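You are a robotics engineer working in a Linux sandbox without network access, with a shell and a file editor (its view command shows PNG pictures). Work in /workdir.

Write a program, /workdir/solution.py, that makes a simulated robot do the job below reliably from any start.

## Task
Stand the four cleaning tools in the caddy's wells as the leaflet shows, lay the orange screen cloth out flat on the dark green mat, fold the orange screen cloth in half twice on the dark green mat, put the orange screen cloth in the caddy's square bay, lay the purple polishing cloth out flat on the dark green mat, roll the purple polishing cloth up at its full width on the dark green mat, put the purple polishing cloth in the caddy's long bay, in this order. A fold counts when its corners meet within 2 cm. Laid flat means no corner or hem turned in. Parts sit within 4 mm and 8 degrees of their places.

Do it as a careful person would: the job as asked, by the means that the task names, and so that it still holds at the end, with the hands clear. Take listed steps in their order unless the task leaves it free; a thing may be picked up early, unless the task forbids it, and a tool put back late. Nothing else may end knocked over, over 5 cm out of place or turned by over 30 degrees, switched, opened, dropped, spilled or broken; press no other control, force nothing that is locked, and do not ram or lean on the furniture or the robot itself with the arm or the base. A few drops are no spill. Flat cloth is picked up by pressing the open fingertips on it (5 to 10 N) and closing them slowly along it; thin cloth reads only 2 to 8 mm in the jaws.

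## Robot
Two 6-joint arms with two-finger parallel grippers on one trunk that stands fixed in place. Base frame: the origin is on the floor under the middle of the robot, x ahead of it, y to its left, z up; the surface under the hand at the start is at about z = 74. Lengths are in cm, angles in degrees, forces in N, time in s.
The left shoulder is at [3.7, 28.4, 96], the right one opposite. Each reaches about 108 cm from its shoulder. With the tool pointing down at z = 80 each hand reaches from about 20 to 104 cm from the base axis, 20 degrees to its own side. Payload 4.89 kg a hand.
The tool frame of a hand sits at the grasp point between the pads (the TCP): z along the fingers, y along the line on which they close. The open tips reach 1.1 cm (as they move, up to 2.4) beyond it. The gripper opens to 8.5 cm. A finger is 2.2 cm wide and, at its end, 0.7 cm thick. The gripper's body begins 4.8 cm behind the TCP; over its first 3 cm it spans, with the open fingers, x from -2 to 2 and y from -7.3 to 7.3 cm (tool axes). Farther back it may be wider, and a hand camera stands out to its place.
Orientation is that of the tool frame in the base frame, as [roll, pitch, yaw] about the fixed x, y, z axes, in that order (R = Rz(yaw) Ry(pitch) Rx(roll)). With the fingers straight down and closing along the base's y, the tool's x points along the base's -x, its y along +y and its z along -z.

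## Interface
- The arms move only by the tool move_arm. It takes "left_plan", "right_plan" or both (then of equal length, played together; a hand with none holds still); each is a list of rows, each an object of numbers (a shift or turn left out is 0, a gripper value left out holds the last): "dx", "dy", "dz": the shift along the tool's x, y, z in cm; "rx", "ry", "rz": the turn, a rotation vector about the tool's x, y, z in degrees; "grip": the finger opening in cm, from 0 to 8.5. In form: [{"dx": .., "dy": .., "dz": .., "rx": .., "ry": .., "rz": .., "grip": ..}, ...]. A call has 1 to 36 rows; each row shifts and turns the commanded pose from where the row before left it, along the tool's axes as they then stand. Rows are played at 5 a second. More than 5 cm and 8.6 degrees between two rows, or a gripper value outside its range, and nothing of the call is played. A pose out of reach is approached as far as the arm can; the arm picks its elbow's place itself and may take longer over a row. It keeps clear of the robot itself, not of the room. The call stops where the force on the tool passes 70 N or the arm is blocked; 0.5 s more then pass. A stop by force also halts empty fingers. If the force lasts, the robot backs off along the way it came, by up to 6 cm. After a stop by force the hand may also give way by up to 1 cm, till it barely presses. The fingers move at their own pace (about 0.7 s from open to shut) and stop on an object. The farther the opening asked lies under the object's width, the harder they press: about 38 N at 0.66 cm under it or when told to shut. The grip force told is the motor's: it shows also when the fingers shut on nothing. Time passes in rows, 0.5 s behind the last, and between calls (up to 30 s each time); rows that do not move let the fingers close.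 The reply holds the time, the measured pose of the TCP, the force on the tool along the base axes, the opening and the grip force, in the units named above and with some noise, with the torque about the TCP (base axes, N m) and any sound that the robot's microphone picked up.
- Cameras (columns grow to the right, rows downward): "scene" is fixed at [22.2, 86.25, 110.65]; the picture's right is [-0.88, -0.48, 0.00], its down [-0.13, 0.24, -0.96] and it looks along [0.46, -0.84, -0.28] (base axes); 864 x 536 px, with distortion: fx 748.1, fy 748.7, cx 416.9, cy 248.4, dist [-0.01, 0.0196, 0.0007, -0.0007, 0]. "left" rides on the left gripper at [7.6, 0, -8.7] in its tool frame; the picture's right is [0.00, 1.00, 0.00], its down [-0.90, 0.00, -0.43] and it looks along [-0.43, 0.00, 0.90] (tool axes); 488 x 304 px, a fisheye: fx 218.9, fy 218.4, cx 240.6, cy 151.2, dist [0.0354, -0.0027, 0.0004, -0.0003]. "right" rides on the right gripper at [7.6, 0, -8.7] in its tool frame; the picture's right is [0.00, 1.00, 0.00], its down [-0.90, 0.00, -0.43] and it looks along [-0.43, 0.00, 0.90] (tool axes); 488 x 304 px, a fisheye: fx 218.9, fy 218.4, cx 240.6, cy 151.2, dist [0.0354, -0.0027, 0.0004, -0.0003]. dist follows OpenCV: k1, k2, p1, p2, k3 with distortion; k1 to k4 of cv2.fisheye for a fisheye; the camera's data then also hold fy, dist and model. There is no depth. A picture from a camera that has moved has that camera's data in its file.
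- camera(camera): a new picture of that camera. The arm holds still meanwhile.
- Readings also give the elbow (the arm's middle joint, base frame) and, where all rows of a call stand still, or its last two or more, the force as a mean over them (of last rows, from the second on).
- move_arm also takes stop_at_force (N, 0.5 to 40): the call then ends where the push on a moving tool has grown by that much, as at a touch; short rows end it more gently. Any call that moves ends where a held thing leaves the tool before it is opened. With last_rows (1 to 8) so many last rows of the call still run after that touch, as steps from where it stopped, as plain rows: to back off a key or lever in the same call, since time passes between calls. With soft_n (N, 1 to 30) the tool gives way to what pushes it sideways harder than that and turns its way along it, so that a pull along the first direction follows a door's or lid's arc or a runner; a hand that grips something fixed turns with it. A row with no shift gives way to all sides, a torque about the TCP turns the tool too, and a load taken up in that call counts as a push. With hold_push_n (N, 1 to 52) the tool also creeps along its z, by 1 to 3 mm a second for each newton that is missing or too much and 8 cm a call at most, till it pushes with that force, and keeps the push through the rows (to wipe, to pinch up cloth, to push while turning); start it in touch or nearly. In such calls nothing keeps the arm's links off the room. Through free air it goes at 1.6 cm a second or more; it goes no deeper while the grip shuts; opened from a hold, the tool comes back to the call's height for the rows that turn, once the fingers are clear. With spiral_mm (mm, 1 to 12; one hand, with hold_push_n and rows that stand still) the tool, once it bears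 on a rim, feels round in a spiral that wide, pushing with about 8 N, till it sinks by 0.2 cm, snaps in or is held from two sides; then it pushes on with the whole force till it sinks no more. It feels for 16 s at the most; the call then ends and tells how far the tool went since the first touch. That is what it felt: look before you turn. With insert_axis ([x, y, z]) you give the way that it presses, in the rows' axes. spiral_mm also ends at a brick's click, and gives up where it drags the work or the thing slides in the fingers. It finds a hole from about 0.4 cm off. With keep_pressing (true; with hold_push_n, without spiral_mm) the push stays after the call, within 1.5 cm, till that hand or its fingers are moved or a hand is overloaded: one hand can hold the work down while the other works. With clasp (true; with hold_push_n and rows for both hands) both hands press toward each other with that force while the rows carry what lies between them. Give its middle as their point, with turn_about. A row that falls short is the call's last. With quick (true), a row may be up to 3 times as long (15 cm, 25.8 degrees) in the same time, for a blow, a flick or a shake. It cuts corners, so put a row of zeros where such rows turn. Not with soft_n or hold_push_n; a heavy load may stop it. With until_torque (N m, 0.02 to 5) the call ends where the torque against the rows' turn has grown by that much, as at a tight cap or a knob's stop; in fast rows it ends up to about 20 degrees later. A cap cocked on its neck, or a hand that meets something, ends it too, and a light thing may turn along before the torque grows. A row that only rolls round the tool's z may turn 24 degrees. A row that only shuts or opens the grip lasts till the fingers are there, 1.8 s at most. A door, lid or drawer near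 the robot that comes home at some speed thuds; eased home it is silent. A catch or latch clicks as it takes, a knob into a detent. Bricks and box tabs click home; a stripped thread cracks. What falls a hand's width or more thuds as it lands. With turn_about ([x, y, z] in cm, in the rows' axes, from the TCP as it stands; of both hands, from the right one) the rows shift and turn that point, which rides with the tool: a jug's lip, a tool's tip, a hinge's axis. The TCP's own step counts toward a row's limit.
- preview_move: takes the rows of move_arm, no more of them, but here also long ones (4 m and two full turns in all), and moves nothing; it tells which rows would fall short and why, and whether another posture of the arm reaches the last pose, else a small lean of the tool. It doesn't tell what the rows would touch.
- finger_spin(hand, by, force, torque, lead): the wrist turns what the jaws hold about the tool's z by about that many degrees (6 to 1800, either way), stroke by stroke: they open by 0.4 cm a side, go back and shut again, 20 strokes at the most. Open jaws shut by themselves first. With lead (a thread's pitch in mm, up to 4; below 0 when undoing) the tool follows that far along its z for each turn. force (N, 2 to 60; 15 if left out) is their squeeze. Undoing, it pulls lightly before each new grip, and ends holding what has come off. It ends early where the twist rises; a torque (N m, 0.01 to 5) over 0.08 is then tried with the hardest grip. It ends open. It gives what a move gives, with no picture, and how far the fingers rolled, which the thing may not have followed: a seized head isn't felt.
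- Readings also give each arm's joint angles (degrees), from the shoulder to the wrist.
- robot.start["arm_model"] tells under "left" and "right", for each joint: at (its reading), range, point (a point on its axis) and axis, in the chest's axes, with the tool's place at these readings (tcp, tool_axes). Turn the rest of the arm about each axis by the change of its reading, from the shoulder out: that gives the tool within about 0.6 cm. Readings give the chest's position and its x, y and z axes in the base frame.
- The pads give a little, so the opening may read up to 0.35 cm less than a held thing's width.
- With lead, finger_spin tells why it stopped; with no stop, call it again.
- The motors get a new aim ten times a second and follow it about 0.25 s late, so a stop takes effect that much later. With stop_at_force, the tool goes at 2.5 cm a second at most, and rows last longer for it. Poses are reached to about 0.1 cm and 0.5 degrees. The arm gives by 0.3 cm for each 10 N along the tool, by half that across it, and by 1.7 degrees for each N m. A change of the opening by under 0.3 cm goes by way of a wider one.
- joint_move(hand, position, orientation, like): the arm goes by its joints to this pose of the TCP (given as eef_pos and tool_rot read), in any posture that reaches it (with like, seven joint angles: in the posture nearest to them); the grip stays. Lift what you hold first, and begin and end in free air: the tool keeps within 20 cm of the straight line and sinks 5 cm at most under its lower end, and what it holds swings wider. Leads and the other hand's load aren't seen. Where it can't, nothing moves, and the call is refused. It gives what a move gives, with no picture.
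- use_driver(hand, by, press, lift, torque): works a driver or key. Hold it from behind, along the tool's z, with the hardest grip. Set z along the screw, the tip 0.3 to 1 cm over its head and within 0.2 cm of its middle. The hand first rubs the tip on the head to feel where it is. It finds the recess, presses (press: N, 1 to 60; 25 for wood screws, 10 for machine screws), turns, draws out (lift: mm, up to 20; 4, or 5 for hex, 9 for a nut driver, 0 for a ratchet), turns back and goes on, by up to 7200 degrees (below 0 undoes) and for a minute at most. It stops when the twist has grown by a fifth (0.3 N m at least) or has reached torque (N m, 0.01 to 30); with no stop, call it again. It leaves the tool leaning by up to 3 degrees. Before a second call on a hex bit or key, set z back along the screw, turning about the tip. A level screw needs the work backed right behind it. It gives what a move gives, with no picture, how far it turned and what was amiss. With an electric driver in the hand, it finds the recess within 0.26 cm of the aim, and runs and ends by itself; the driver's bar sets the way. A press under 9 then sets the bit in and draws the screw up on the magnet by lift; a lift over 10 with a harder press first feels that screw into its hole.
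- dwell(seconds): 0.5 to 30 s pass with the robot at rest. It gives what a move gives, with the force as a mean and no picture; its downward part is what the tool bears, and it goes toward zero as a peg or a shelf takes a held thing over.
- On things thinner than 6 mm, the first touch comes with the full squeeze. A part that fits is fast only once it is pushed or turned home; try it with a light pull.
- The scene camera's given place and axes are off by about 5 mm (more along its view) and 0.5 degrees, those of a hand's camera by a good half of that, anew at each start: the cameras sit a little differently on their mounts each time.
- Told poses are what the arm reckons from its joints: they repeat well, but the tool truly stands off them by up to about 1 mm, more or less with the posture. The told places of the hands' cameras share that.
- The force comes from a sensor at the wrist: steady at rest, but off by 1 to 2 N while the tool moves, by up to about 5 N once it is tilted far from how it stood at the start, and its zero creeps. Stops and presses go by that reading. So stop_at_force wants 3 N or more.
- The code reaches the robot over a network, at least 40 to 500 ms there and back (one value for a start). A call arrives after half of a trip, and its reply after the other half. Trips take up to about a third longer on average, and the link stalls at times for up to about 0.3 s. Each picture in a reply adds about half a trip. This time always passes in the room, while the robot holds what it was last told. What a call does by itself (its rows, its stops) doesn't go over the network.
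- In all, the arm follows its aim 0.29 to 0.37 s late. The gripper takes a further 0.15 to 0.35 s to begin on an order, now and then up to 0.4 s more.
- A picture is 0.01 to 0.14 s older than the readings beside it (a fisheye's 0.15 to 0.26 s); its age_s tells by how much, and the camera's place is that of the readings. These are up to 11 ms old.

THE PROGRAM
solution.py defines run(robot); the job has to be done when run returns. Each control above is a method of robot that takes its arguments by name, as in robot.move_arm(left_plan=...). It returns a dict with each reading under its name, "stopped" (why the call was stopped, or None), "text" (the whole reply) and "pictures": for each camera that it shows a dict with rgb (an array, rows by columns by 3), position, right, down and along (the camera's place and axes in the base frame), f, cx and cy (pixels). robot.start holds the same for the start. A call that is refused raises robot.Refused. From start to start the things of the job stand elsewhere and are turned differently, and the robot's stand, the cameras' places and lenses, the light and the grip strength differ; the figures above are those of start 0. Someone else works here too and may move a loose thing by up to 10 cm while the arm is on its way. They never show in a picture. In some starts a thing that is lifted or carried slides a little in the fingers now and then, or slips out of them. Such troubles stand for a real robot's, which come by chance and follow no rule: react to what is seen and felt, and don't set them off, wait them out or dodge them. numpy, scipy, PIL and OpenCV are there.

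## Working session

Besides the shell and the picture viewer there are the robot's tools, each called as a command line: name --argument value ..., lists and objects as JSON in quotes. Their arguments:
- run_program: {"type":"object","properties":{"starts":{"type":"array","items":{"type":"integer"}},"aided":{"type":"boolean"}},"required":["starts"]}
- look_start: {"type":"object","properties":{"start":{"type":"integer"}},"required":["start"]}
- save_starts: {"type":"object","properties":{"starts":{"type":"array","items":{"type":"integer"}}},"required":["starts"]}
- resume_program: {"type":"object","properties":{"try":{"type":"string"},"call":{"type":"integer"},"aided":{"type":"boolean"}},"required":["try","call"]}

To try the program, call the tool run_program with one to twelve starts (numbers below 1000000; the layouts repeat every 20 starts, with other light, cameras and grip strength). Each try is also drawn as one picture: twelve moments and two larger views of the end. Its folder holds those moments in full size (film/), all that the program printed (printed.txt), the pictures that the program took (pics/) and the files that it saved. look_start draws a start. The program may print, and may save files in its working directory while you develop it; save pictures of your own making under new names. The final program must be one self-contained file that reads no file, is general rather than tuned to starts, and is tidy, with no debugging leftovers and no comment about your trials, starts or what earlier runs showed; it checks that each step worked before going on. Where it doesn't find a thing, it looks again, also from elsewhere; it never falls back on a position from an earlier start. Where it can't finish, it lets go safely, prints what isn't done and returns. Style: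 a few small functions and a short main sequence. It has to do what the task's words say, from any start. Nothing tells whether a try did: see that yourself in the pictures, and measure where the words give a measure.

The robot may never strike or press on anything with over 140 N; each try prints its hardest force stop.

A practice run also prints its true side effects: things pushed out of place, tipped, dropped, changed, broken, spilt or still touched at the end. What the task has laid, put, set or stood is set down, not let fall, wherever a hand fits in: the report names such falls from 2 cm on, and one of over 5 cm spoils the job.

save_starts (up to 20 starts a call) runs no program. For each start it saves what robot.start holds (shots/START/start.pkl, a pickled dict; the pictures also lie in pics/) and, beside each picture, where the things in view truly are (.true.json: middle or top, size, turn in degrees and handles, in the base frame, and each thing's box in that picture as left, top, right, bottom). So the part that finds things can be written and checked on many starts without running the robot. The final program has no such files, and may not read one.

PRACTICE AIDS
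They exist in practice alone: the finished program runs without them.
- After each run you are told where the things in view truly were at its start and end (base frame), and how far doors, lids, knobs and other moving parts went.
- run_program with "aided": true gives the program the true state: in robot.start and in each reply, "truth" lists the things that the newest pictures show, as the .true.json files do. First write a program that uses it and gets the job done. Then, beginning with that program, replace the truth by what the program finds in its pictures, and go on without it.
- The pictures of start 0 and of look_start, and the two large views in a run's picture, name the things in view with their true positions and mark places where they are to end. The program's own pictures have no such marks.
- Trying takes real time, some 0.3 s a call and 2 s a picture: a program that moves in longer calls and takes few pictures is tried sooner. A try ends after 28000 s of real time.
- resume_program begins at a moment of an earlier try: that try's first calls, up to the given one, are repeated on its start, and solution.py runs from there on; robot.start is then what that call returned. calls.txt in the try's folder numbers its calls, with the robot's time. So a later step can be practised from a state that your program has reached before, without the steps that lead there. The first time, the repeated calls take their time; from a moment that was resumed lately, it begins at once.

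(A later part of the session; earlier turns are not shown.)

View /workdir/v/a.png

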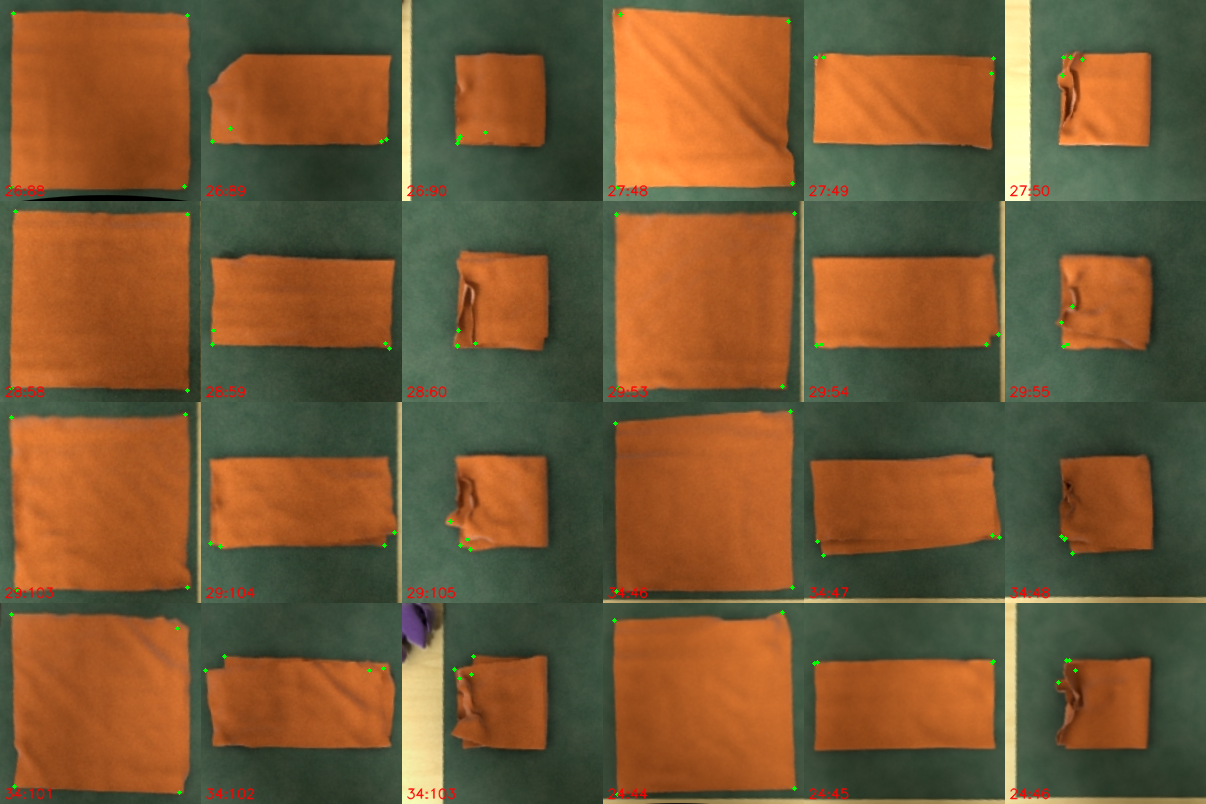

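```bash
cd /workdir && ls && wc -l src/*.py && cat src/70_fold.py
```

```text
al.py
b.sh
big.py
cy.py
dev.py
ds.py
ds2.py
e1.py
e36.py
e37.py
ed.py
ex.py
fake.py
fe.py
fl.py
hang.py
hd.py
lb.py
lc.py
ld.py
lf.py
lg.sh
ly.py
mx.py
old
op.py
pics
pin.py
pk.py
rl.sh
runs
seq.py
seq2.py
shots
sm.py
solution.py
src
st.py
start0
t1.py
t2.py
t3.py
t5.py
t6.py
tip.py
tl.py
tr.py
tr.sh
tv.py
two.sh
v
var.py
zc.py
zv.py
  166 src/10_core.py
  179 src/20_view.py
  216 src/30_caddy.py
  308 src/40_tools.py
  150 src/50_cloth.py
  350 src/60_flat.py
  228 src/70_fold.py
   46 src/80_main.py
   33 src/base0.py
   71 src/dbg.py
   19 src/main_f.py
   21 src/main_p.py
   14 src/main_q.py
   59 src/main_r.py
    8 src/main_t.py
    7 src/state.py
 1875 total
# ---------------------------------------------------------------- folding and rolling

HALF = ORANGE.size[0] / 2


def box_of(points):
    """The corners, anticlockwise from the far right one, of the rectangle that an outline follows."""
    yaw = wrap(cv2.minAreaRect(points.astype(np.float32))[2], 90)
    low, high = np.percentile(turned(points, -yaw), [4, 96], axis=0)
    return turned((low + high) / 2 + ROUND * (high - low) / 2, yaw)


def extent(box):
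    """How far a box reaches away from the robot, and across."""
    return np.array([dist(box[1], box[2]), dist(box[0], box[1])])


def folded_to(points, size, slack):
    """Whether the outline is a full rectangle of that size, with no layer sticking out by more than slack."""
    box = box_of(points)
    excess = extent(box) - size
    return excess.min() > -1.2 and excess.max() < slack and gaps(points, box).max() < slack + 0.5


def is_packet(points):
    return folded_to(points, (HALF, HALF), FOLD_SLACK[0])


def is_roll(points):
    thickness, width = extent(box_of(points))
    return thickness < 8.2 and abs(width - PURPLE.size[1] - 1) < 3.2


def withdraw(rig, hands, opening, mat):
    """Opens the fingers as they rise, and draws them back out of the cloth."""
    if max(fingertip(rig, h)[2] for h in hands) > TABLE + 5:
        return put_down(rig, hands, mat)
    rig.move({h: [Pose(rig.pos(h) + UP * opening * 0.35, grip=opening), Pose(), Pose(),
                  Pose(rig.pos(h) + UP * opening * 0.5 + rig.rot(h).apply([0, 0, -3.5]))] for h in hands}, speed=6)
    lift_off(rig, hands, 8)


def first_fold(rig, corners, mat):
    """Lifts the cloth by its middle, so that its halves hang against each other, and trails it down again."""
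    sides = sides_of(corners)
    # Of a skewed cloth, the half that leans left goes on top: the second fold then evens the skew out.
    out = outward(sides[0 if dist(corners[0], corners[2]) > dist(corners[1], corners[3]) else 2])
    crease, rig.loose = (sides[0][::-1] + sides[2]) / 2 - out * 0.35, -out
    grips = pair_of_grips(*crease + np.outer([3.5, -3.5], unit(crease[1] - crease[0])))
    if pinch(rig, grips, 3.4):
        way = ((0, 14), (-16, 13), (-6, 9.5), (0.5, 5.5), (4, 2.5), (5.5, 1))
        carry(rig, [raised(shifted(grips, out * ahead), height) for ahead, height in way], speed=10)
    withdraw(rig, HANDS, 3, mat)


def second_fold(rig, corners, mat):
    """Sweeps both layers of the halved cloth's right end into the left hand and lays them on its left end."""
    sides, depth = sides_of(corners - rig.loose * 0.6), 4.6
    out = outward(sides[3])
    grip = across(sides[3].mean(0) + out * (0.8 - depth) / 2, out, 2.4)
    if pinch(rig, {"left": grip}, depth + 0.8, out) and holds(rig, ["left"], VAR['least']):
        start, goal = fingertip(rig, "left")[:2], sides[1].mean(0) + out * (depth - 0.8)
        arc = ((0, 1.5), (0.15, 5.4), (0.4, 9), (0.6, 9), (0.95, 4.3), (1, 1.2))
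        carry(rig, [{"left": Grip(at(start + (goal - start) * s, TABLE + height), grip.yaw, -out * 60 * s)} for s, height in arc], speed=8)
    withdraw(rig, ["left"], 3, mat)


def fold_twice(rig, points, mat):
    """Folds the flat cloth in half and in half again. Gives the packet's outline, or None if it is untidy."""
    size = ORANGE.size
    for halve, halved in ((first_fold, (HALF, 2 * HALF)), (second_fold, (HALF, HALF))):
        for _ in range(3):
            halve(rig, np.array([sharp_corner(points, corner) for corner in box_of(points)]), mat)
            points = find_cloth(rig, ORANGE, mat, middle_of(points))
            say(rig, 'ACT', 'folded', extent(box_of(points)), gaps(points, box_of(points)), tfold(rig))  #DEV
            if not folded_to(points, size, 2.5):
                break
        if not folded_to(points, halved, FOLD_SLACK[0]):
            return None
        size = halved
    rig.loose = unit(rig.loose + [0, 1])
    return points if corners_meet(rig, "left", box_of(points), rig.loose) else None


def swing(rig, grips, shift, tilt, rest, peak=0.35):
    """Carries what the hands have pinched over the cloth, tipping the wrists that way. Tells whether it is still held."""
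    starts, length = {h: fingertip(rig, h)[:2] for h in grips}, np.linalg.norm(shift)
    return carry(rig, [{h: Grip(at(starts[h] + shift * s, TABLE + rest + peak * length * max(np.sin(np.pi * s), 0) ** 0.7), g.yaw,
                                np.multiply(g.lean, 1 - s) + unit(shift) * tilt * s) for h, g in grips.items()}
                       for s in (0.05, 0.15, 0.3, 0.5, 0.7, 0.85, 0.95, 1)], speed=10)


def roll_ends(rig, rear, out):
    """Looks down with both hands. Gives their grips on the roll's far side, and the cloth's length from there."""
    rig.move({h: tips_at(h, at(g.place - out * 5, TABLE + 13), g.yaw)._replace(grip=8) for h, g in rear.items()})
    grips, lengths = dict(rear), []
    for hand, grip in rear.items():
        view = rig.look(hand)
        seen = within(Frame(grip.place, bearing(out)), view.patch(largest(view.colour(*PURPLE.colour))))
        along = seen[abs(seen[:, 1]) < 2.5, 0]
        near, far = np.percentile(along, [0.5, 99.5]) if len(along) else (0, 0)
        grips[hand] = grip._replace(place=grip.place + out * far)
        lengths.append(far - near)
    say(rig, 'ends', np.array(lengths), np.array([g.place[0] for g in grips.values()]))  #DEV
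    return grips, max(lengths)


def roll_up(rig, points, mat):
    """Turns the far hem in, then turns the roll over and over towards the robot. Gives its outline, or None."""
    box = box_of(points)
    out, rolled = outward(box[:2]), 0.0
    rear = pair_of_grips(*box[:2].mean(0) + np.outer([7.1, -7.1], turned(out, 90)))
    for _ in range(11):
        inset, opening = (1.6, 4.4) if rolled > 2 else (2.1, 3.8)
        grips = {h: Grip(g.place - out * inset, g.yaw, out * min(rolled / 14, 1) * 8) for h, g in rear.items()}
        if pinch(rig, grips, opening):
            if rolled > 15:
                rig.move({h: Pose(rig.pos(h) + at(out * 2, 0.4)) for h in HANDS}, speed=6)
            shift = np.interp(np.mean([rig.width(h) for h in HANDS]), [0.3, 0.6], [7.5, 5]) if rolled > 2 else 4.2
            swing(rig, grips, -out * min(shift, 5.5 + rolled / 8), 56, 1.5 + rolled / 25)
        withdraw(rig, HANDS, 2.5 + rolled / 25, mat)
        snap(rig, PURPLE, 'flip')  #DEV
        rear, length = roll_ends(rig, rear, out)
        rolled = PURPLE.size[0] - length
        if length < 8 or rear["left"].place[0] < mat.centre[0] - 9:
            break
    points = find_cloth(rig, PURPLE, mat, mat.centre)
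    say(rig, 'ACT', 'rolled', extent(box_of(points)))  #DEV
    return points if is_roll(points) else None


# ---------------------------------------------------------------- putting the cloths in the caddy

def standing_tools(caddy):
    return np.vstack([tool_balls(tool, standing(placed(caddy, tool.well), FLOOR)) for tool in TOOLS])


def ease(path, caddy):
    """How well the right hand gets through some stations over the caddy."""
    poses = [tips_at("right", *grip)._replace(grip=4.0) for grip in path]
    forced = max(dist(lean_and_yaw(pose.rot)[:2], turned(grip.lean, 90)) for pose, grip in zip(poses, path))
    room = min(min(clearance(pose, standing_tools(caddy)), spare_reach("right", *pose[:2]) + 1.5) for pose in poses)
    return min(room, 1.5) - forced / 10 - abs(path[0].yaw) / 200 - 9 * (abs(path[0].yaw) > 145)


def in_bay(rig, cloth, caddy, bay, mat):
    """The cloth's outline in the bay's own frame, if all of it lies in the bay."""
    frame = Frame(placed(caddy, bay.middle), caddy.yaw)
    points, _ = spot_cloth(look_down(rig, "right", frame.centre, 40), cloth, mat, FLOOR + 1.5)
    say(rig, 'ACT', 'bay', *(() if points is None else (abs(within(frame, points)).max(0), extent(box_of(within(frame, points))), gaps(points, box_of(points)))), tfold(rig))  #DEV
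    if points is not None and (abs(within(frame, points)) < np.divide(bay.size, 2) + 0.6).all():
        return within(frame, points)


def trail_in(rig, grip, opening, way, out, path, caddy, bay, turns):
    """Takes the cloth near one end with the right hand and lays it in a bay, loose end first. Gives the way it was drawn."""
    def stations(yaw, ahead, middle):
        return [Grip(at(middle + ahead * along, FLOOR + height), wrap(yaw + bearing(ahead) - bearing(out)), ahead * tilt)
                for along, height, tilt in path]

    def merit(yaw, turn):
        return ease(stations(yaw, heading(caddy.yaw + turn), placed(caddy, bay.middle)), caddy) - max(abs(yaw - 25) - 135, 0) / 20

    yaw, turn = max(((wrap(grip.yaw + flip), turn) for flip in (0, 180) for turn in turns), key=lambda option: merit(*option))
    if pinch(rig, {"right": grip._replace(yaw=yaw)}, opening, way):
        start, height = fingertip(rig, "right")[:2], path[0][1]
        up = [Grip(at(start, FLOOR + 2), yaw), Grip(at(start - out * height / 5, FLOOR + height), yaw)]
        down = stations(yaw, heading(caddy.yaw + turn), placed(caddy, bay.middle))
        if carry(rig, [{"right": g} for g in up + down[:1]], speed=12):
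            snap(rig, ORANGE if bay is SQUARE_BAY else PURPLE, 'over')  #DEV
            carry(rig, [{"right": g} for g in down], speed=7)
    return heading(caddy.yaw + turn)


def feel_height(rig, hand, grip):
    """The height at which the shut fingertips press lightly on the cloth."""
    def pose(height):
        return tips_at(hand, at(grip.place, height), grip.yaw)._replace(grip=0)

    height = max(fingertip(rig, hand)[2], FLOOR + 2.2)
    rig.move({hand: [Pose(rig.pos(hand) + UP * (height - fingertip(rig, hand)[2])), pose(min(height, FLOOR + 15)), pose(FLOOR + 2.2)]})
    rig.move({hand: pose(TABLE - 0.5)}, speed=1.5, stop_at_force=3)
    rig.feel = [round(float(fingertip(rig, hand)[2] - TABLE), 2), round(float(rig.force(hand)[2]), 1)]  #DEV
    rig.still(hand, 5, hold_push_n=4)
    rig.feel += [round(float(fingertip(rig, hand)[2] - TABLE), 2), round(float(rig.force(hand)[2]), 1), np.round(fingertip(rig, hand)[:2], 2).tolist()]  #DEV
    return fingertip(rig, hand)[2]


def corners_meet(rig, hand, box, loose):
    """Feels whether the packet is as thick at the tip of its loose corner as farther in."""
    corner = box[np.argmax(box @ loose)]
    inward = unit(box.mean(0) - corner)
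    yaw = wrap(bearing(inward) + 90, 180)
    if hand == "right":
        yaw = max(wrap(yaw + np.arange(0, 360, 90)), key=lambda y: ease([Grip(at(corner + inward, FLOOR), y)], rig.caddy) - abs(wrap(y - yaw, 180)) / 200)
    heights = []
    for depth in (4.5, 1.9, 1.3):
        heights.append(feel_height(rig, hand, Grip(corner + inward * depth, yaw)))
        say(rig, 'FEEL', depth, float(yaw), rig.feel)  #DEV
    lift_off(rig, [hand])
    peek(rig, ORANGE, 'felt', [hand])  #DEV
    say(rig, 'FELT', np.subtract(heights, heights[0]), lean_and_yaw(rig.rot(hand)), tfold(rig))  #DEV
    return abs(heights[1] - heights[0] - 0.04) < VAR['felt']


def stow_packet(rig, points, caddy, mat):
    """Takes the folded cloth by its closed corner and draws it over the rim into the square bay. Tells whether it lies there."""
    box = box_of(points)
    corner = box[np.argmin(box @ rig.loose)]
    out = unit(corner - box.mean(0))
    path = [(along, height, 0) for along, height in
            ((-17, 29), (-17, 14.8), (-11, 12.8), (-5.2, 10.7), (-1.2, 6.7), (1.8, 3.5), (5.2, 2), (5.7, 0.8))]
    ahead = trail_in(rig, across(corner - out * (VAR['inner'] - 0.8) / 2, out, 3), VAR['inner'] + 0.8, out, out, path, caddy, SQUARE_BAY, (45, 135))
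    say(rig, 'AHEAD', float(bearing(ahead))); snap(rig, ORANGE, 'landed')  #DEV
    withdraw(rig, ["right"], 3, mat)
    points = in_bay(rig, ORANGE, caddy, SQUARE_BAY, mat)
    return points is not None and is_packet(points) and corners_meet(rig, "right", placed(caddy, box_of(points) + SQUARE_BAY.middle), -ahead)


def stow_roll(rig, points, caddy, mat):
    """Takes the roll near one end and lays it along the long bay. Tells whether it lies there."""
    box = box_of(points)
    out, path = unit(box[0] - box[1]), ((-9, 37, -20), (-9, 23, -20), (-4, 17.5, -20), (6.5, 7.7, -15), (10, 0.8, 0))
    trail_in(rig, Grip(box.mean(0) + out * 9.5, bearing(out)), OPEN, (0, 0), out, path, caddy, LONG_BAY, (90, -90))
    withdraw(rig, ["right"], 5, mat)
    snap(rig, PURPLE, 'set')  #DEV
    points = in_bay(rig, PURPLE, caddy, LONG_BAY, mat)
    return points is not None and is_roll(points)
```

```bash
cd /workdir && cat src/80_main.py && cat src/main_f.py && cat b.sh tr.sh
```

```text
# ---------------------------------------------------------------- the job

def pack_cloth(rig, cloth, near, shape, in_shape, stow, mat):
    """Lays a cloth flat, gives it its shape and stows it; starts afresh if it comes out untidy."""
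    for _ in range(6):
        points = shape(rig, lay_flat(rig, cloth, mat, near), mat)
        near = mat.centre
        for _ in range(3):
            if points is None or not in_shape(points) or abs(within(mat, points.mean(0))).max() > MAT_HALF:
                break
            park(rig, "left", mat)
            rig.caddy = find_caddy(rig, rig.caddy.centre)
            if stow(rig, points, rig.caddy, mat):
                say(rig, 'STOWED')  #DEV
                return
            points = find_cloth(rig, cloth, mat, mat.centre)
            near = middle_of(points)
    raise Failed(f"the {cloth.name} would not stay tidy")


def clear_hands(rig, mat):
    if mat:
        put_down(rig, HANDS, mat)
    travel(rig, {h: reachable(h, at(rig.pos(h), max(rig.pos(h)[2], TRAVEL)), rig.rot(h)) for h in HANDS})


def run(robot):
    rig, mat = Rig(robot), None
    to_do = ["standing the tools in their wells", "folding and stowing the orange cloth", "rolling and stowing the purple cloth"]
    try:
        mat, views = survey(rig)
        park(rig, "left", mat)
        rig.caddy = stand_tools(rig, mat, find_caddy(rig, mat.centre + [3, -47]), views)
        after_tools(rig, mat)  #DEV
        to_do.pop(0)
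        pack_cloth(rig, ORANGE, mat.centre + [-7, 33], fold_twice, is_packet, stow_packet, mat)
        to_do.pop(0)
        pack_cloth(rig, PURPLE, mat.centre + [16, 32], roll_up, is_roll, stow_roll, mat)
        say(rig, 'DONE')  #DEV
        print("The caddy is packed.")
    except (Failed, robot.Refused) as trouble:
        say(rig, 'Failed:', trouble)  #DEV
        print(f"Stopped, because {trouble}. Not done: {'; '.join(to_do)}.")
    clear_hands(rig, mat)
PATIENCE=1400; FOLD_SLACK[0]=3
def after_tools(rig,mat):
    k=which(rig.caddy); say(rig,'TOOLS',k)
    pickle.dump((rig.mount,tuple(mat),tuple(rig.caddy)),open('state.pkl','wb'))
    near=mat.centre+[-7,33]; purple=k in (1,3,10,13,17)
    for n in range(9):
        if rig.state['clock']>1200 or purple and near[1]<mat.centre[1]-20: break
        VAR.update(inner=(5,4.2)[(k//2+n)%2]); say(rig,'VAR',VAR)
        P=fold_twice(rig,lay_flat(rig,ORANGE,mat,near),mat); near=mat.centre
        if P is None: continue
        park(rig,'left',mat); rig.caddy=find_caddy(rig,rig.caddy.centre)
        stow_packet(rig,P,rig.caddy,mat); near=placed(rig.caddy,SQUARE_BAY.middle)
    rig.loose=np.zeros(2)
    if purple and near[1]<mat.centre[1]-20: pack_cloth(rig, PURPLE, mat.centre + [16, 32], roll_up, is_roll, stow_roll, mat)
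    raise Failed('END')
_lf=lay_flat
def lay_flat(rig,*a):
    P=_lf(rig,*a); say(rig,'FLAT'); return P
main=job
cd /workdir; cat src/[0-9]*.py src/dbg.py src/${1:-main_t}.py src/state.py > solution.py; python3 -c "import ast;ast.parse(open('/workdir/solution.py').read())"
# tr.sh K  (trial body on stdin)
cd /workdir; sh b.sh main_r; echo "K_=$1" >> solution.py; echo "def trial(rig,mat,P,C,sides,left):" >> solution.py; sed 's/^/    /' >> solution.py; python3 -c "import ast;ast.parse(open('/workdir/solution.py').read())"
```

```bash
cd /workdir && cat src/50_cloth.py
```

```text
# ---------------------------------------------------------------- seeing cloth

Cloth = namedtuple("Cloth", "name colour size")
ORANGE = Cloth("orange screen cloth", (23, 8, 0.35, 1.0, 0.12), (26.4, 26.4))
PURPLE = Cloth("purple polishing cloth", (272, 45, 0.15, 1.0, 0.03), (35.4, 24.4))
CAMERA = np.array([7.6, 0.0, -8.7])      # a hand camera's place in its tool frame
MAT_HALF = 19.5
BRINK = 21.5                 # from the mat's middle to the table's near edge
STEP = 0.25                  # the spacing of an outline's points
ROUND = np.array([(1, -1), (1, 1), (-1, 1), (-1, -1)])        # a rectangle's corners, anticlockwise


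def area(points):
    return cv2.contourArea(np.asarray(points, np.float32), True)


def middle_of(points):
    return (points.min(0) + points.max(0)) / 2


def gaps(points, places):
    return dist(np.asarray(places)[..., None, :], points).min(-1)


def nearest(points, places):
    return points[dist(np.asarray(places)[..., None, :], points).argmin(-1)]


def sides_of(corners):
    return np.stack([corners, np.roll(corners, -1, 0)], 1)


def outward(side):
    return turned(unit(side[1] - side[0]), -90)


def table_top(view, mat):
    """Where the picture shows the table and what lies on it."""
    seen = view.patch(largest(grown(grown(wooden(view) | green(view), 2), -4)))
    mask = np.zeros(view.free.shape, np.uint8)
    if len(seen):
        hull = cv2.convexHull(np.clip(seen, mat.centre - [BRINK + 1, 75], mat.centre + [45, 53]).astype(np.float32))[:, 0]
        border = np.linspace(hull, np.roll(hull, -1, 0), 30, axis=1).reshape(-1, 2)
        cv2.fillPoly(mask, [view.pixels(at(border, TABLE)).astype(np.int32)], 1)
    return mask > 0


def spot_cloth(view, cloth, mat, z=TABLE + 0.2):
    """The cloth's outline on the table, anticlockwise, and whether all of it is in view; or None, False."""
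    mask = view.colour(*cloth.colour) & table_top(view, mat)
    mask = ndimage.binary_fill_holes(mask & grown(largest(grown(grown(mask, 1), -3)), 9))
    if mask.sum() < 150:
        return None, False
    fine = cv2.resize(cv2.GaussianBlur(mask.astype(np.float32), (0, 0), 0.6), None, fx=3, fy=3) > 0.5
    contours, _ = cv2.findContours(fine.astype(np.uint8), cv2.RETR_EXTERNAL, cv2.CHAIN_APPROX_NONE)
    points = view.on_plane((max(contours, key=cv2.contourArea)[:, 0] - 1) / 3, z)
    points = ndimage.gaussian_filter1d(points if area(points) > 0 else points[::-1], 2, 0, mode="wrap")
    way = np.cumsum(dist(points, np.roll(points, 1, 0)))
    even = np.stack([np.interp(np.arange(0, way[-1], STEP), way, c, period=way[-1]) for c in points.T], 1)
    whole = not (grown(mask, 2) & ~view.free).any() and not mask[:2].any()
    return even, whole


def look_down(rig, hand, place, distance=45.0):
    """A view with a place on the table in the middle of what the fingers leave free."""
    for lean in range(0, 40, 3):
        rot = facing(0, 4 - lean)
        pos = at(place, TABLE) - rot.apply(CAMERA + distance * unit([-0.18, 0, 1]))
        if spare_reach(hand, pos, rot) > 1:
            break
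    return look_from(rig, hand, pos, pos[2] - TABLE, 0, 4 - lean)


def park(rig, hand, mat):
    """Takes a hand out of the other one's way."""
    if dist(rig.pos(hand), resting(hand, mat).pos) > 3:
        travel(rig, {hand: resting(hand, mat)})


def find_cloth(rig, cloth, mat, near):
    """The outline of the whole cloth, seen from above it."""
    rig.cloth = cloth.name  #DEV
    for place in (near, *(mat.centre + shift for shift in ((0, 0), (5, 32), (0, -35)))):
        for distance in cloth.size[0] + np.array([11, 11, 19]):
            hand, other = HANDS if place[1] > mat.centre[1] - 20 else HANDS[::-1]
            park(rig, other, mat)
            points, whole = spot_cloth(look_down(rig, hand, place, distance), cloth, mat)
            if points is None or not 60 < area(points) < 1.3 * np.prod(cloth.size):
                break
            if whole and dist(middle_of(points), place) < 12:
                return points
            place = middle_of(points)
    raise Failed(f"the {cloth.name} was not found")


def spread_corners(points, size, suspect=(0, 0)):
    """Where a sheet's corners would lie if all that is turned in were opened out; in doubt, towards suspect."""
    def fit(frame):
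        outside = (abs(within(frame, points)) - half).max(1)
        return np.sum(np.exp(-(outside / 0.5) ** 2) - np.clip(outside - 0.6, 0, 2)) + 8 * frame.centre @ suspect

    half, frames = np.divide(size, 2), []
    for yaw in np.arange(-45, 135, 0.75):
        local = turned(points, -yaw)
        low, high = np.percentile(local, [3, 97], axis=0)
        slack = half - (high - low) / 2
        frames += [Frame(turned((low + high) / 2 + slack * shift, yaw), yaw) for shift in grid((0, 0), 1, 1).reshape(-1, 2)]
    return placed(max(frames, key=fit), ROUND * half)


def sharp_corner(points, near):
    """Where the outline's two edges beside a corner would meet."""
    ring = np.roll(points, -np.argmin(dist(points, near)), 0)
    edges = ring[12:32], ring[-32:-12]
    normals = [outward((edge[:4].mean(0), edge[-4:].mean(0))) for edge in edges]
    return near + np.linalg.lstsq(normals, [n @ (edge.mean(0) - near) for n, edge in zip(normals, edges)], rcond=0.5)[0]


def worst_flaw(points, corners):
    """Where the outline falls most short of the flat cloth's (a place, or several along a hem), by how much, and the way out."""
    border = np.linspace(corners, np.roll(corners, -1, 0), 6, endpoint=False, axis=1).reshape(-1, 2)
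    short = np.array([-cv2.pointPolygonTest(points.astype(np.float32), tuple(p), True) - 0.4 for p in border])
    hem_short = np.sort(short.reshape(4, 6)[:, 1:])[:, 1]
    short[::6] = np.maximum(short[::6], gaps(points, [sharp_corner(points, c) for c in corners]))
    k, hem = np.argmax(short), np.argmax(hem_short)
    if hem_short[hem] > max(0.7, short[k] / 3):
        return nearest(points, border[6 * hem + 1:6 * hem + 6]), max(hem_short[hem] + 0.8, short[k]), outward(sides_of(corners)[hem])
    return nearest(points, border[[k]]), short[k], unit(outward(border[[k - 1, k]]) + outward(border[[k, k - 23]]))


def bends(points, reach):
    """How sharply the outline turns at each point, over some reach either way."""
    ahead, behind = (np.roll(points, k * int(reach / STEP), 0) for k in (-1, 1))
    return wrap(bearing((ahead - points).T) - bearing((points - behind).T))


def hems(points, size):
    """The outline's straight stretches from corner to corner: how much like a whole hem each is, its ends, their bends."""
    tight, wide = bends(points, 1.5), bends(points, 5)
    corners = np.flatnonzero((tight + wide == ndimage.maximum_filter1d(tight + wide, 13, mode="wrap")) & (tight + wide > 50))
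    for pair in map(list, permutations(corners, 2)):
        ends, span = points[pair], dist(*points[pair])
        inset = (ends[0] - np.roll(points, -pair[0], 0)) @ outward(ends)
        crooked = abs(inset[:(pair[1] - pair[0]) % len(points)]).max()
        if 17.5 < span < size[0] + 2.5 and crooked < 3.5:
            cornered = np.sum(1.4 * np.exp(-((wide[pair] - 90) / 22) ** 2) + np.minimum(tight[pair], 80) / 60)
            misfit = min(abs(span - np.array(size)))
            yield cornered + min(inset.max(), 22) / 8 - 0.3 * crooked - 0.2 * misfit, ends, wide[pair]
```

```bash
cd /workdir && cat src/60_flat.py
```

```text
# ---------------------------------------------------------------- handling cloth

Grip = namedtuple("Grip", "place yaw lean", defaults=[(0.0, 0.0)])
SLIT = 1.5                   # the opening with which cloth is only touched
NEAREST = 33.0               # how near to the robot the fingertips may come


def tips_at(hand, tip, yaw, lean=(0.0, 0.0)):
    """The pose with the shut fingertips at a point. The wrist leans as told, and back if reach needs it."""
    rot = leaning(lean, np.linalg.norm(lean)) * facing(yaw)
    for back in range(57):
        pose = Pose(tip - rot.apply([0, 0, tip_reach(0)]) + UP * abs(rot.apply([1.1, 0, 0])[2]), rot)
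        if spare_reach(hand, pose.pos, rot) > 0.3:
            break
        way = retreat(hand, pose.pos, rot)
        level = way @ heading(yaw)          # leaning along the yaw keeps both fingertips level
        rot = leaning(heading(yaw) * level if abs(level) > (0.3 if back < 30 else 0.65) else way, 1) * rot
    return pose


def fingertip(rig, hand):
    return rig.pos(hand) + rig.rot(hand).apply([0, 0, tip_reach(0)])


def grip_of(rig, hand):
    return Grip(fingertip(rig, hand)[:2], lean_and_yaw(rig.rot(hand))[3])


def out_of_reach(hand, place):
    """By how much an upright hand falls short of a place on the table."""
    return max(-spare_reach(hand, at(place, TABLE + 2), DOWN), 0)


def for_both(places):
    """Two places, in the order in which the left and the right hand get at them best."""
    return max((places, places[::-1]), key=lambda p: unit(p[0] - p[1])[1] - min(sum(map(out_of_reach, HANDS, p)) / 10, 0.6))


def across(place, way, lean=0.0):
    """A grip that closes along a direction, the wrist leaning that way."""
    return Grip(place, wrap(bearing(way) + 105, 180) - 15, way * lean)


def pair_of_grips(left, right):
    """Both hands' grips, closing across the line between two places, cameras outward. Close wrists lean apart."""
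    line = unit(left - right)
    lean = line * np.clip(14.2 + 13 * abs(line[0]) - dist(left, right), 0, 12)
    yaws = np.clip([wrap(bearing(line) - 90) - 90 * SIDE[h] for h in HANDS], -160, 160)
    return {h: Grip(place, yaw, SIDE[h] * lean) for h, place, yaw in zip(HANDS, (left, right), yaws)}


def edge_grips(points, ends, along, inset):
    """Both hands' grips so far along from the ends of an edge, which is given anticlockwise, and so far inside it."""
    places = nearest(points, ends + np.outer(np.multiply(along, (1, -1)), unit(ends[1] - ends[0])))
    return pair_of_grips(*for_both(places - outward(ends) * inset))


def shifted(grips, shift):
    return {h: grip._replace(place=grip.place + shift) for h, grip in grips.items()}


def raised(grips, height):
    return {h: grip._replace(place=at(grip.place, TABLE + height)) for h, grip in grips.items()}


def holds(rig, hands, least=0.07):
    return all(least < rig.width(hand) < 3 and rig.asked[hand] == 0 for hand in hands)


def carry(rig, stations, speed=20.0):
    """Takes the fingertips through stations, each a grip for every hand. Tells whether the cloth is still held."""
    paths = {h: [tips_at(h, *station[h]) for station in stations] for h in stations[0]}
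    return not rig.move(paths, speed) and holds(rig, paths)


def touch(rig, grips, opening):
    """Sets the fingertips on the cloth. Tells whether they got there."""
    def poses(height):
        return {h: tips_at(h, *grip)._replace(grip=opening) for h, grip in raised(grips, height).items()}

    height = min(fingertip(rig, h)[2] for h in grips) - TABLE
    over = poses(np.clip(height, 2, 15))
    if rig.move({h: [Pose(rig.pos(h) + UP * max(2 - height, 0)), over[h], poses(1.8)[h]] for h in grips}):
        return False
    rig.move(poses(tip_reach(opening) - 2.8), speed=2.5, stop_at_force=3)
    return True


def slide_fingers(rig, hands, way, opening, force):
    """Opens or shuts the fingers along the cloth. Only the finger on the side of way moves, or both if that is zero."""
    start = max(map(rig.width, hands))
    grips = np.pad(np.linspace(min(start, OPEN), opening, int(2.8 * abs(opening - start)) + 2), 3, "edge")
    steps = np.roll(np.diff(grips, prepend=grips[0]), 1) / 2
    sinks = np.maximum(-np.diff(tip_reach(grips), prepend=tip_reach(grips[0])), 0.002)
    sides = {h: rig.rot(h).inv().apply(at(way, 0))[1] for h in hands}
    return rig.play({h: [{"dy": float(step * side), "dz": float(sink), "grip": float(grip)}
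                         for step, sink, grip in zip(steps, sinks, grips)] for h, side in sides.items()}, hold_push_n=force)


def pinch(rig, grips, opening, way=(0, 0)):
    """Presses the open fingertips on the cloth and shuts them along it. Tells whether each hand has cloth."""
    if not touch(rig, grips, opening):
        return False
    if slide_fingers(rig, grips, way, 0, 7):
        slide_fingers(rig, grips, way, 0, 7)
    say(rig, 'pinched', [rig.width(h) for h in grips], [round(float(fingertip(rig,h)[2]-74),2) for h in grips])  #DEV
    return holds(rig, grips, 0.12)


def pick_up(rig, grips):
    """Pinches up the top layer alone: narrowly at first, then wider with a hand that got nothing."""
    for opening in (2.9, 3.4, 4.0, 4.8):
        pinch(rig, grips, opening)
        grips = {h: grip for h, grip in grips.items() if not holds(rig, [h], 0.12)}
        if not grips:
            return True
        lift_off(rig, grips, 2)
    return False


def rub(rig, shifts, force=3):
    """Moves the cloth under the fingertips."""
    rig.move({h: [Pose(rig.pos(h) + at(shift * part, 0)) for part in (0.01, 0.02, 0.03, 1)] for h, shift in shifts.items()},
             speed=5, hold_push_n=force)


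def lift_off(rig, hands, height=12):
    paths = {h: [reachable(h, rig.pos(h) + UP * rise, rig.rot(h)) for rise in (2, height)] for h in hands}
    if rig.move(paths, speed=15):
        rig.move({h: path[-1] for h, path in paths.items()}, speed=15)


def put_down(rig, hands, mat):
    """Lowers whatever the hands still hold to the table, lets go of it and lifts them clear."""
    busy = [h for h in hands if rig.asked[h] == 0]
    aloft = {h: fingertip(rig, h) for h in busy if holds(rig, [h]) and fingertip(rig, h)[2] > TABLE + 4}
    if aloft:
        grips = {h: grip_of(rig, h) for h in aloft}
        for idle in set(HANDS) - set(aloft):
            park(rig, idle, mat)
        grips = shifted(grips, mat.centre - np.mean([grip.place for grip in grips.values()], 0))
        carry(rig, [raised(grips, max(tip[2] for tip in aloft.values()) - TABLE), raised(grips, 4)])
    if busy:
        rig.grip(busy, 5, rows=1)
        lift_off(rig, busy)


# ---------------------------------------------------------------- laying cloth out flat

def work_place(cloth, mat):
    """The middle of the place on the mat where both hands reach the flat cloth best."""
    play = np.minimum(MAT_HALF - 1 - np.divide(cloth.size, 2), 4.5)
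    return mat.centre + np.clip([58, 0] - mat.centre, -play, play)


def take_tip(rig, hand, points, tip, mat):
    """Pinches a bit of cloth that sticks out. Gives the grip and the way into the cloth there, or None, None."""
    inward = unit(points[dist(points, tip) < 5].mean(0) - tip + 0.5 * unit(points.mean(0) - tip))
    place = np.maximum(tip + inward * 2.5, mat.centre - [BRINK - 3, 99])
    grip = Grip(place, wrap(bearing(inward) + 20 * SIDE[hand], 180) - 20 * SIDE[hand])
    return (grip, inward) if pick_up(rig, {hand: grip}) else (None, None)


def hanging_length(rig, cloth, mat):
    """How far the cloth hangs under the left hand, as the right one sees it from the side."""
    view, tip = rig.look("right"), fingertip(rig, "left")
    points, _ = spot_cloth(view, cloth, mat)
    part = (tip[1] - view.eye[1]) / (80 if points is None else max(points[:, 1].min() - view.eye[1], 1))
    return np.clip(tip[2] - view.eye[2] + part * (view.eye[2] - TABLE), 18, np.hypot(*cloth.size) - 3)


def trail(rig, points, tip, cloth, mat):
    """Hangs the cloth by a tip from the left hand and trails it across the mat. Gives its outline, or None."""
    def stations(*way):
        yaw = np.clip(grip.yaw + wrap(-90 - bearing(inward)), -135, 135)
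        return [{"left": Grip(at(mat.centre + [-4, y], TABLE + height), yaw, (0, 12))} for y, height in way]

    grip, inward = take_tip(rig, "left", points, tip, mat)
    if grip and carry(rig, [raised(shifted({"left": grip}, inward * 4), 14)] + stations((-8, np.hypot(*cloth.size)))):
        hang = hanging_length(rig, cloth, mat)
        say(rig, 'ACT', 'hang', float(hang), 'true', thang(rig, cloth))  #DEV
        if carry(rig, stations((-17, hang + 3), (3, hang - 5), (3 + 0.55 * hang, hang / 2), (hang - 4, 1.5))):
            return spot_cloth(look_from(rig, "right", mat.centre - [3, 0], 26, 0, 4), cloth, mat)[0]


def open_out(rig, points, cloth, mat):
    """What hangs lowest is a corner: finds two opposite ones and lays the cloth down by them."""
    tip = max(points[::3], key=lambda p: dist(p, points.mean(0) - rig.loose * 2) - out_of_reach("left", p) + CHANCE.uniform(0, 1))
    if dist(tip, points.mean(0)) ** 2 > area(points):       # a long bundle opens from its side
        tip = nearest(points, points.mean(0) + CHANCE.normal(0, 2, 2))
    for shortfall in (7.5, 9, 12):
        points = trail(rig, points, tip, cloth, mat)
        if points is None:
            return
        held = fingertip(rig, "left")[:2]
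        tip = points[np.argmax(dist(points, held))]
        say(rig, 'tail', float(dist(tip, held)), tcloth(rig, cloth))  #DEV
        if dist(tip, held) > np.hypot(*cloth.size) - shortfall:
            if take_tip(rig, "right", points, tip, mat)[0]:
                lay_down(rig, 1, 23, cloth, mat)
            return
        put_down(rig, ["left"], mat)
        park(rig, "right", mat)


def lay_down(rig, forward, length, cloth, mat):
    """Lifts the cloth in both hands, draws it taut and trails it onto the mat, away from the robot or towards it."""
    def abreast(place, height, turn=1.0):
        offset = heading(skew * (1 - turn) + 90) * span / 2
        return {h: Grip(at(np.maximum(g.place, [NEAREST, -99]), TABLE + height), np.clip(yaws[h] - skew * turn, -160, 160),
                        g.lean + [2 * forward, 0]) for h, g in pair_of_grips(place + offset, place - offset).items()}

    left, right = (fingertip(rig, h)[:2] for h in HANDS)
    yaws, spot = {h: lean_and_yaw(rig.rot(h))[3] for h in HANDS}, work_place(cloth, mat)
    middle, span, skew = (left + right) / 2, dist(left, right), wrap(bearing(left - right) - 90)
    aloft, hang, end = spot - [6 * forward, 0], length - 3.5, length / 2 - 5
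    if not carry(rig, [abreast(middle + (aloft - middle) * s, 6 + (length - 4) * s ** 0.5, s) for s in np.linspace(0, 1, 5)]):
        return False
    rig.move({h: Pose(rig.pos(h) + [0, SIDE[h] * 6, 0]) for h in HANDS}, speed=0.9, stop_at_force=2)
    say(rig, 'taut', span, dist(*(fingertip(rig, h) for h in HANDS)), [(rig.force(h)[1].item(), rig.width(h)) for h in HANDS]); rig.look('scene')  #DEV
    span, rig.loose = dist(*(fingertip(rig, h) for h in HANDS)) - 0.7, np.array([-forward, 0])
    way = [(end - hang - 9, hang + 2.5), (end - hang + 4, hang - 4), (end - 4, hang / 3), (end, 2.2), (end - 0.4, 1.3), (end - 2.2, 0.4)]
    return carry(rig, [abreast(spot + [max(x, -25) * forward, 0], height) for x, height in way], speed=14)


def hem_to_hold(points, cloth, loose, lays, mat):
    """The ends of the likeliest hem and the grips on it, or None. Short hems and the loose one come first."""
    options = []
    for likeness, ends, bend in hems(points, cloth.size):
        grips = edge_grips(points, ends, np.interp(bend, [105, 125], [1.8, 4.5]), 3.0)
        trouble = sum(out_of_reach(h, g.place) + max(mat.centre[0] - BRINK + 3 - g.place[0], 0) * 9 for h, g in grips.items())
        merit = likeness + 0.4 * outward(ends) @ loose + (dist(*ends) < 29) - trouble / 5
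        if merit > 3.2 and dist(*(g.place for g in grips.values())) > 13:
            options.append((merit + CHANCE.uniform(0, 0.5 + 0.4 * lays), ends, grips))
    return max(options, key=lambda option: option[0])[1:] if options else None


def lay_by_hem(rig, ends, grips, turn_over, cloth, mat):
    """Takes the cloth by the ends of a hem and lays it down anew; turned over, what was tucked under comes on top."""
    forward = np.sign((ends[1] - ends[0]) @ (grips["left"].place - grips["right"].place)) * (-1 if turn_over else 1)
    if pick_up(rig, grips) and lay_down(rig, forward, cloth.size[int(dist(*ends) > 29)], cloth, mat):
        if turn_over:
            swing(rig, {h: grip_of(rig, h) for h in HANDS}, np.array([3 * forward, 0]), 55, 1.0)
            withdraw(rig, HANDS, 3, mat)
        else:
            slide_fingers(rig, HANDS, (forward, 0), 6.5, 4)
            lift_off(rig, HANDS)


def drag(rig, points, side, reach, cloth, mat):
    """Draws the cloth by a side, under two fingertips, till that side lies square so far from the work place's middle."""
    grips, turn = edge_grips(points, nearest(points, side), 2.5, 2.2), wrap(-bearing(outward(side)), 90)
    goal = work_place(cloth, mat) + turned(outward(side), turn) * reach
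    if touch(rig, grips, SLIT):
        rub(rig, {h: goal + turned(g.place - side.mean(0), turn) * 1.05 - g.place for h, g in grips.items()})
    lift_off(rig, HANDS)


def drag_clear(rig, points, corners, out, cloth, mat):
    """Draws the cloth away from a flaw, as far as the mat and reach allow, which pulls out wrinkles and tucks."""
    def reach(side):
        edge = np.clip(spot + outward(side).round() * 20, mat.centre - MAT_HALF + 1, np.minimum(mat.centre + MAT_HALF - 1, [91, 99]))
        return dist(edge, spot)

    spot = work_place(cloth, mat)
    side = max(sides_of(corners), key=lambda s: (reach(s) - (s.mean(0) - spot) @ outward(s)) * (0.35 - outward(s) @ out))
    drag(rig, points, side, reach(side), cloth, mat)


def flaw_grips(rig, places, out, mat):
    """Grips at a flaw: of both hands if it is a long one, else of one hand, the other being parked."""
    if dist(places[0], places[-1]) > 15:
        return pair_of_grips(*for_both(places.mean(0) + np.outer([7.8, -7.8], unit(places[0] - places[-1]))))
    hand, other = sorted(HANDS, key=lambda h: out_of_reach(h, places[0]))
    park(rig, other, mat)
    return {hand: across(places[0], out)}


def unroll(rig, grips, short, out):
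    """Rolls out what is turned under by rubbing its crease inwards twice, and draws the cloth back."""
    for inset, stroke in ((1.7, short + 1), (short / 2 + 2.7, short / 2 + 1.5)):
        if not touch(rig, shifted(grips, -out * inset), SLIT):
            break
        rub(rig, {h: -out * stroke for h in grips}, 5)
    else:
        rub(rig, {h: out * (1.5 * short + 2.5) for h in grips})
    lift_off(rig, grips)


def stroke_open(rig, grips, out):
    """Opens what is turned over: one finger holds the cloth down while the other strokes outwards."""
    if touch(rig, {h: grip._replace(lean=grip.lean - out * 1.5) for h, grip in grips.items()}, SLIT):
        slide_fingers(rig, grips, out, OPEN, 6)
    lift_off(rig, grips)


def repair(rig, points, corners, step, cloth, mat):
    """Works on the worst flaw of a nearly flat cloth; successive steps try different means."""
    places, short, out = worst_flaw(points, corners)
    if step == 0 and area(points) < 0.985 * np.prod(cloth.size):
        say(rig, 'ACT', 'drag')  #DEV
        drag_clear(rig, points, corners, out, cloth, mat)
    elif step in (3, 6):
        say(rig, 'ACT', 'unroll' + '2' * (len(places) > 1))  #DEV
        unroll(rig, flaw_grips(rig, places, out, mat), min(short, 4), out)
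    else:
        say(rig, 'ACT', 'stroke' + '2' * (len(places) > 1))  #DEV
        stroke_open(rig, flaw_grips(rig, places - out * (np.clip(short, 1.5, 3.4) + 1.9), out, mat), out)


def fetch(rig, points, mat):
    """Takes the cloth with the right hand and lifts it clear of the caddy."""
    park(rig, "left", mat)
    place = points.mean(0) + CHANCE.normal(0, 0.7, 2)
    grip = max((Grip(place, yaw) for yaw in range(-120, 121, 15)), key=lambda g: ease([g._replace(place=at(place, FLOOR))], rig.caddy))
    if pinch(rig, {"right": grip}, 4):
        carry(rig, [raised({"right": grip}, 38)])


def lay_flat(rig, cloth, mat, near):
    """Lays the cloth out flat and square on the mat, lengthwise away from the robot. Gives its outline."""
    repairs = lays = 0
    while rig.state["clock"] < PATIENCE:
        points = find_cloth(rig, cloth, mat, near)
        near, corners = work_place(cloth, mat), spread_corners(points, cloth.size, rig.loose * (1 if repairs in (2, 4, 6) else -1))
        share, short = area(points) / np.prod(cloth.size), worst_flaw(points, corners)[1]
        nearly_flat = share > 0.86 and short < 6 and np.ptp(points[:, 0]) > cloth.size[0] - 5
        say(rig, cloth.name[:6], [round(float(short), 1)], float(share), 0, tcloth(rig, cloth))  #DEV
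        if points.mean(0)[1] < mat.centre[1] - 20:
            say(rig, 'ACT', 'fetch')  #DEV
            fetch(rig, points, mat)
        elif nearly_flat and short < 0.85 + 0.07 * repairs and share > 0.96 - 0.002 * repairs:
            if abs(within(mat, points)).max() < MAT_HALF + 0.2 and abs(wrap(bearing(corners[1] - corners[0]), 90)) < 8:
                return points
            side = sides_of(corners)[np.argmax([(s.mean(0) - mat.centre) @ outward(s) for s in sides_of(corners)]) - 2]
            say(rig, 'ACT', 'centre')  #DEV
            drag(rig, points, side, dist(side.mean(0), corners.mean(0)) + 0.5, cloth, mat)
        elif nearly_flat and repairs < (8 if share > 0.9 else 4):
            repair(rig, points, corners, repairs, cloth, mat)
            repairs, lays = repairs + 1, 0
        elif share > 0.35 and lays < (3 if share < 0.75 else 5) and (hem := hem_to_hold(points, cloth, rig.loose, lays, mat)):
            say(rig, 'ACT', 'flip' if repairs == 8 and share > 0.94 else 'lay')  #DEV
            lay_by_hem(rig, *hem, repairs == 8 and share > 0.94, cloth, mat)
            repairs, lays = 0, lays + 1
        else:
            say(rig, 'ACT', 'open')  #DEV
            open_out(rig, points, cloth, mat)
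            repairs = lays = 0
        put_down(rig, HANDS, mat)
    raise Failed(f"the {cloth.name} would not lie flat")
```

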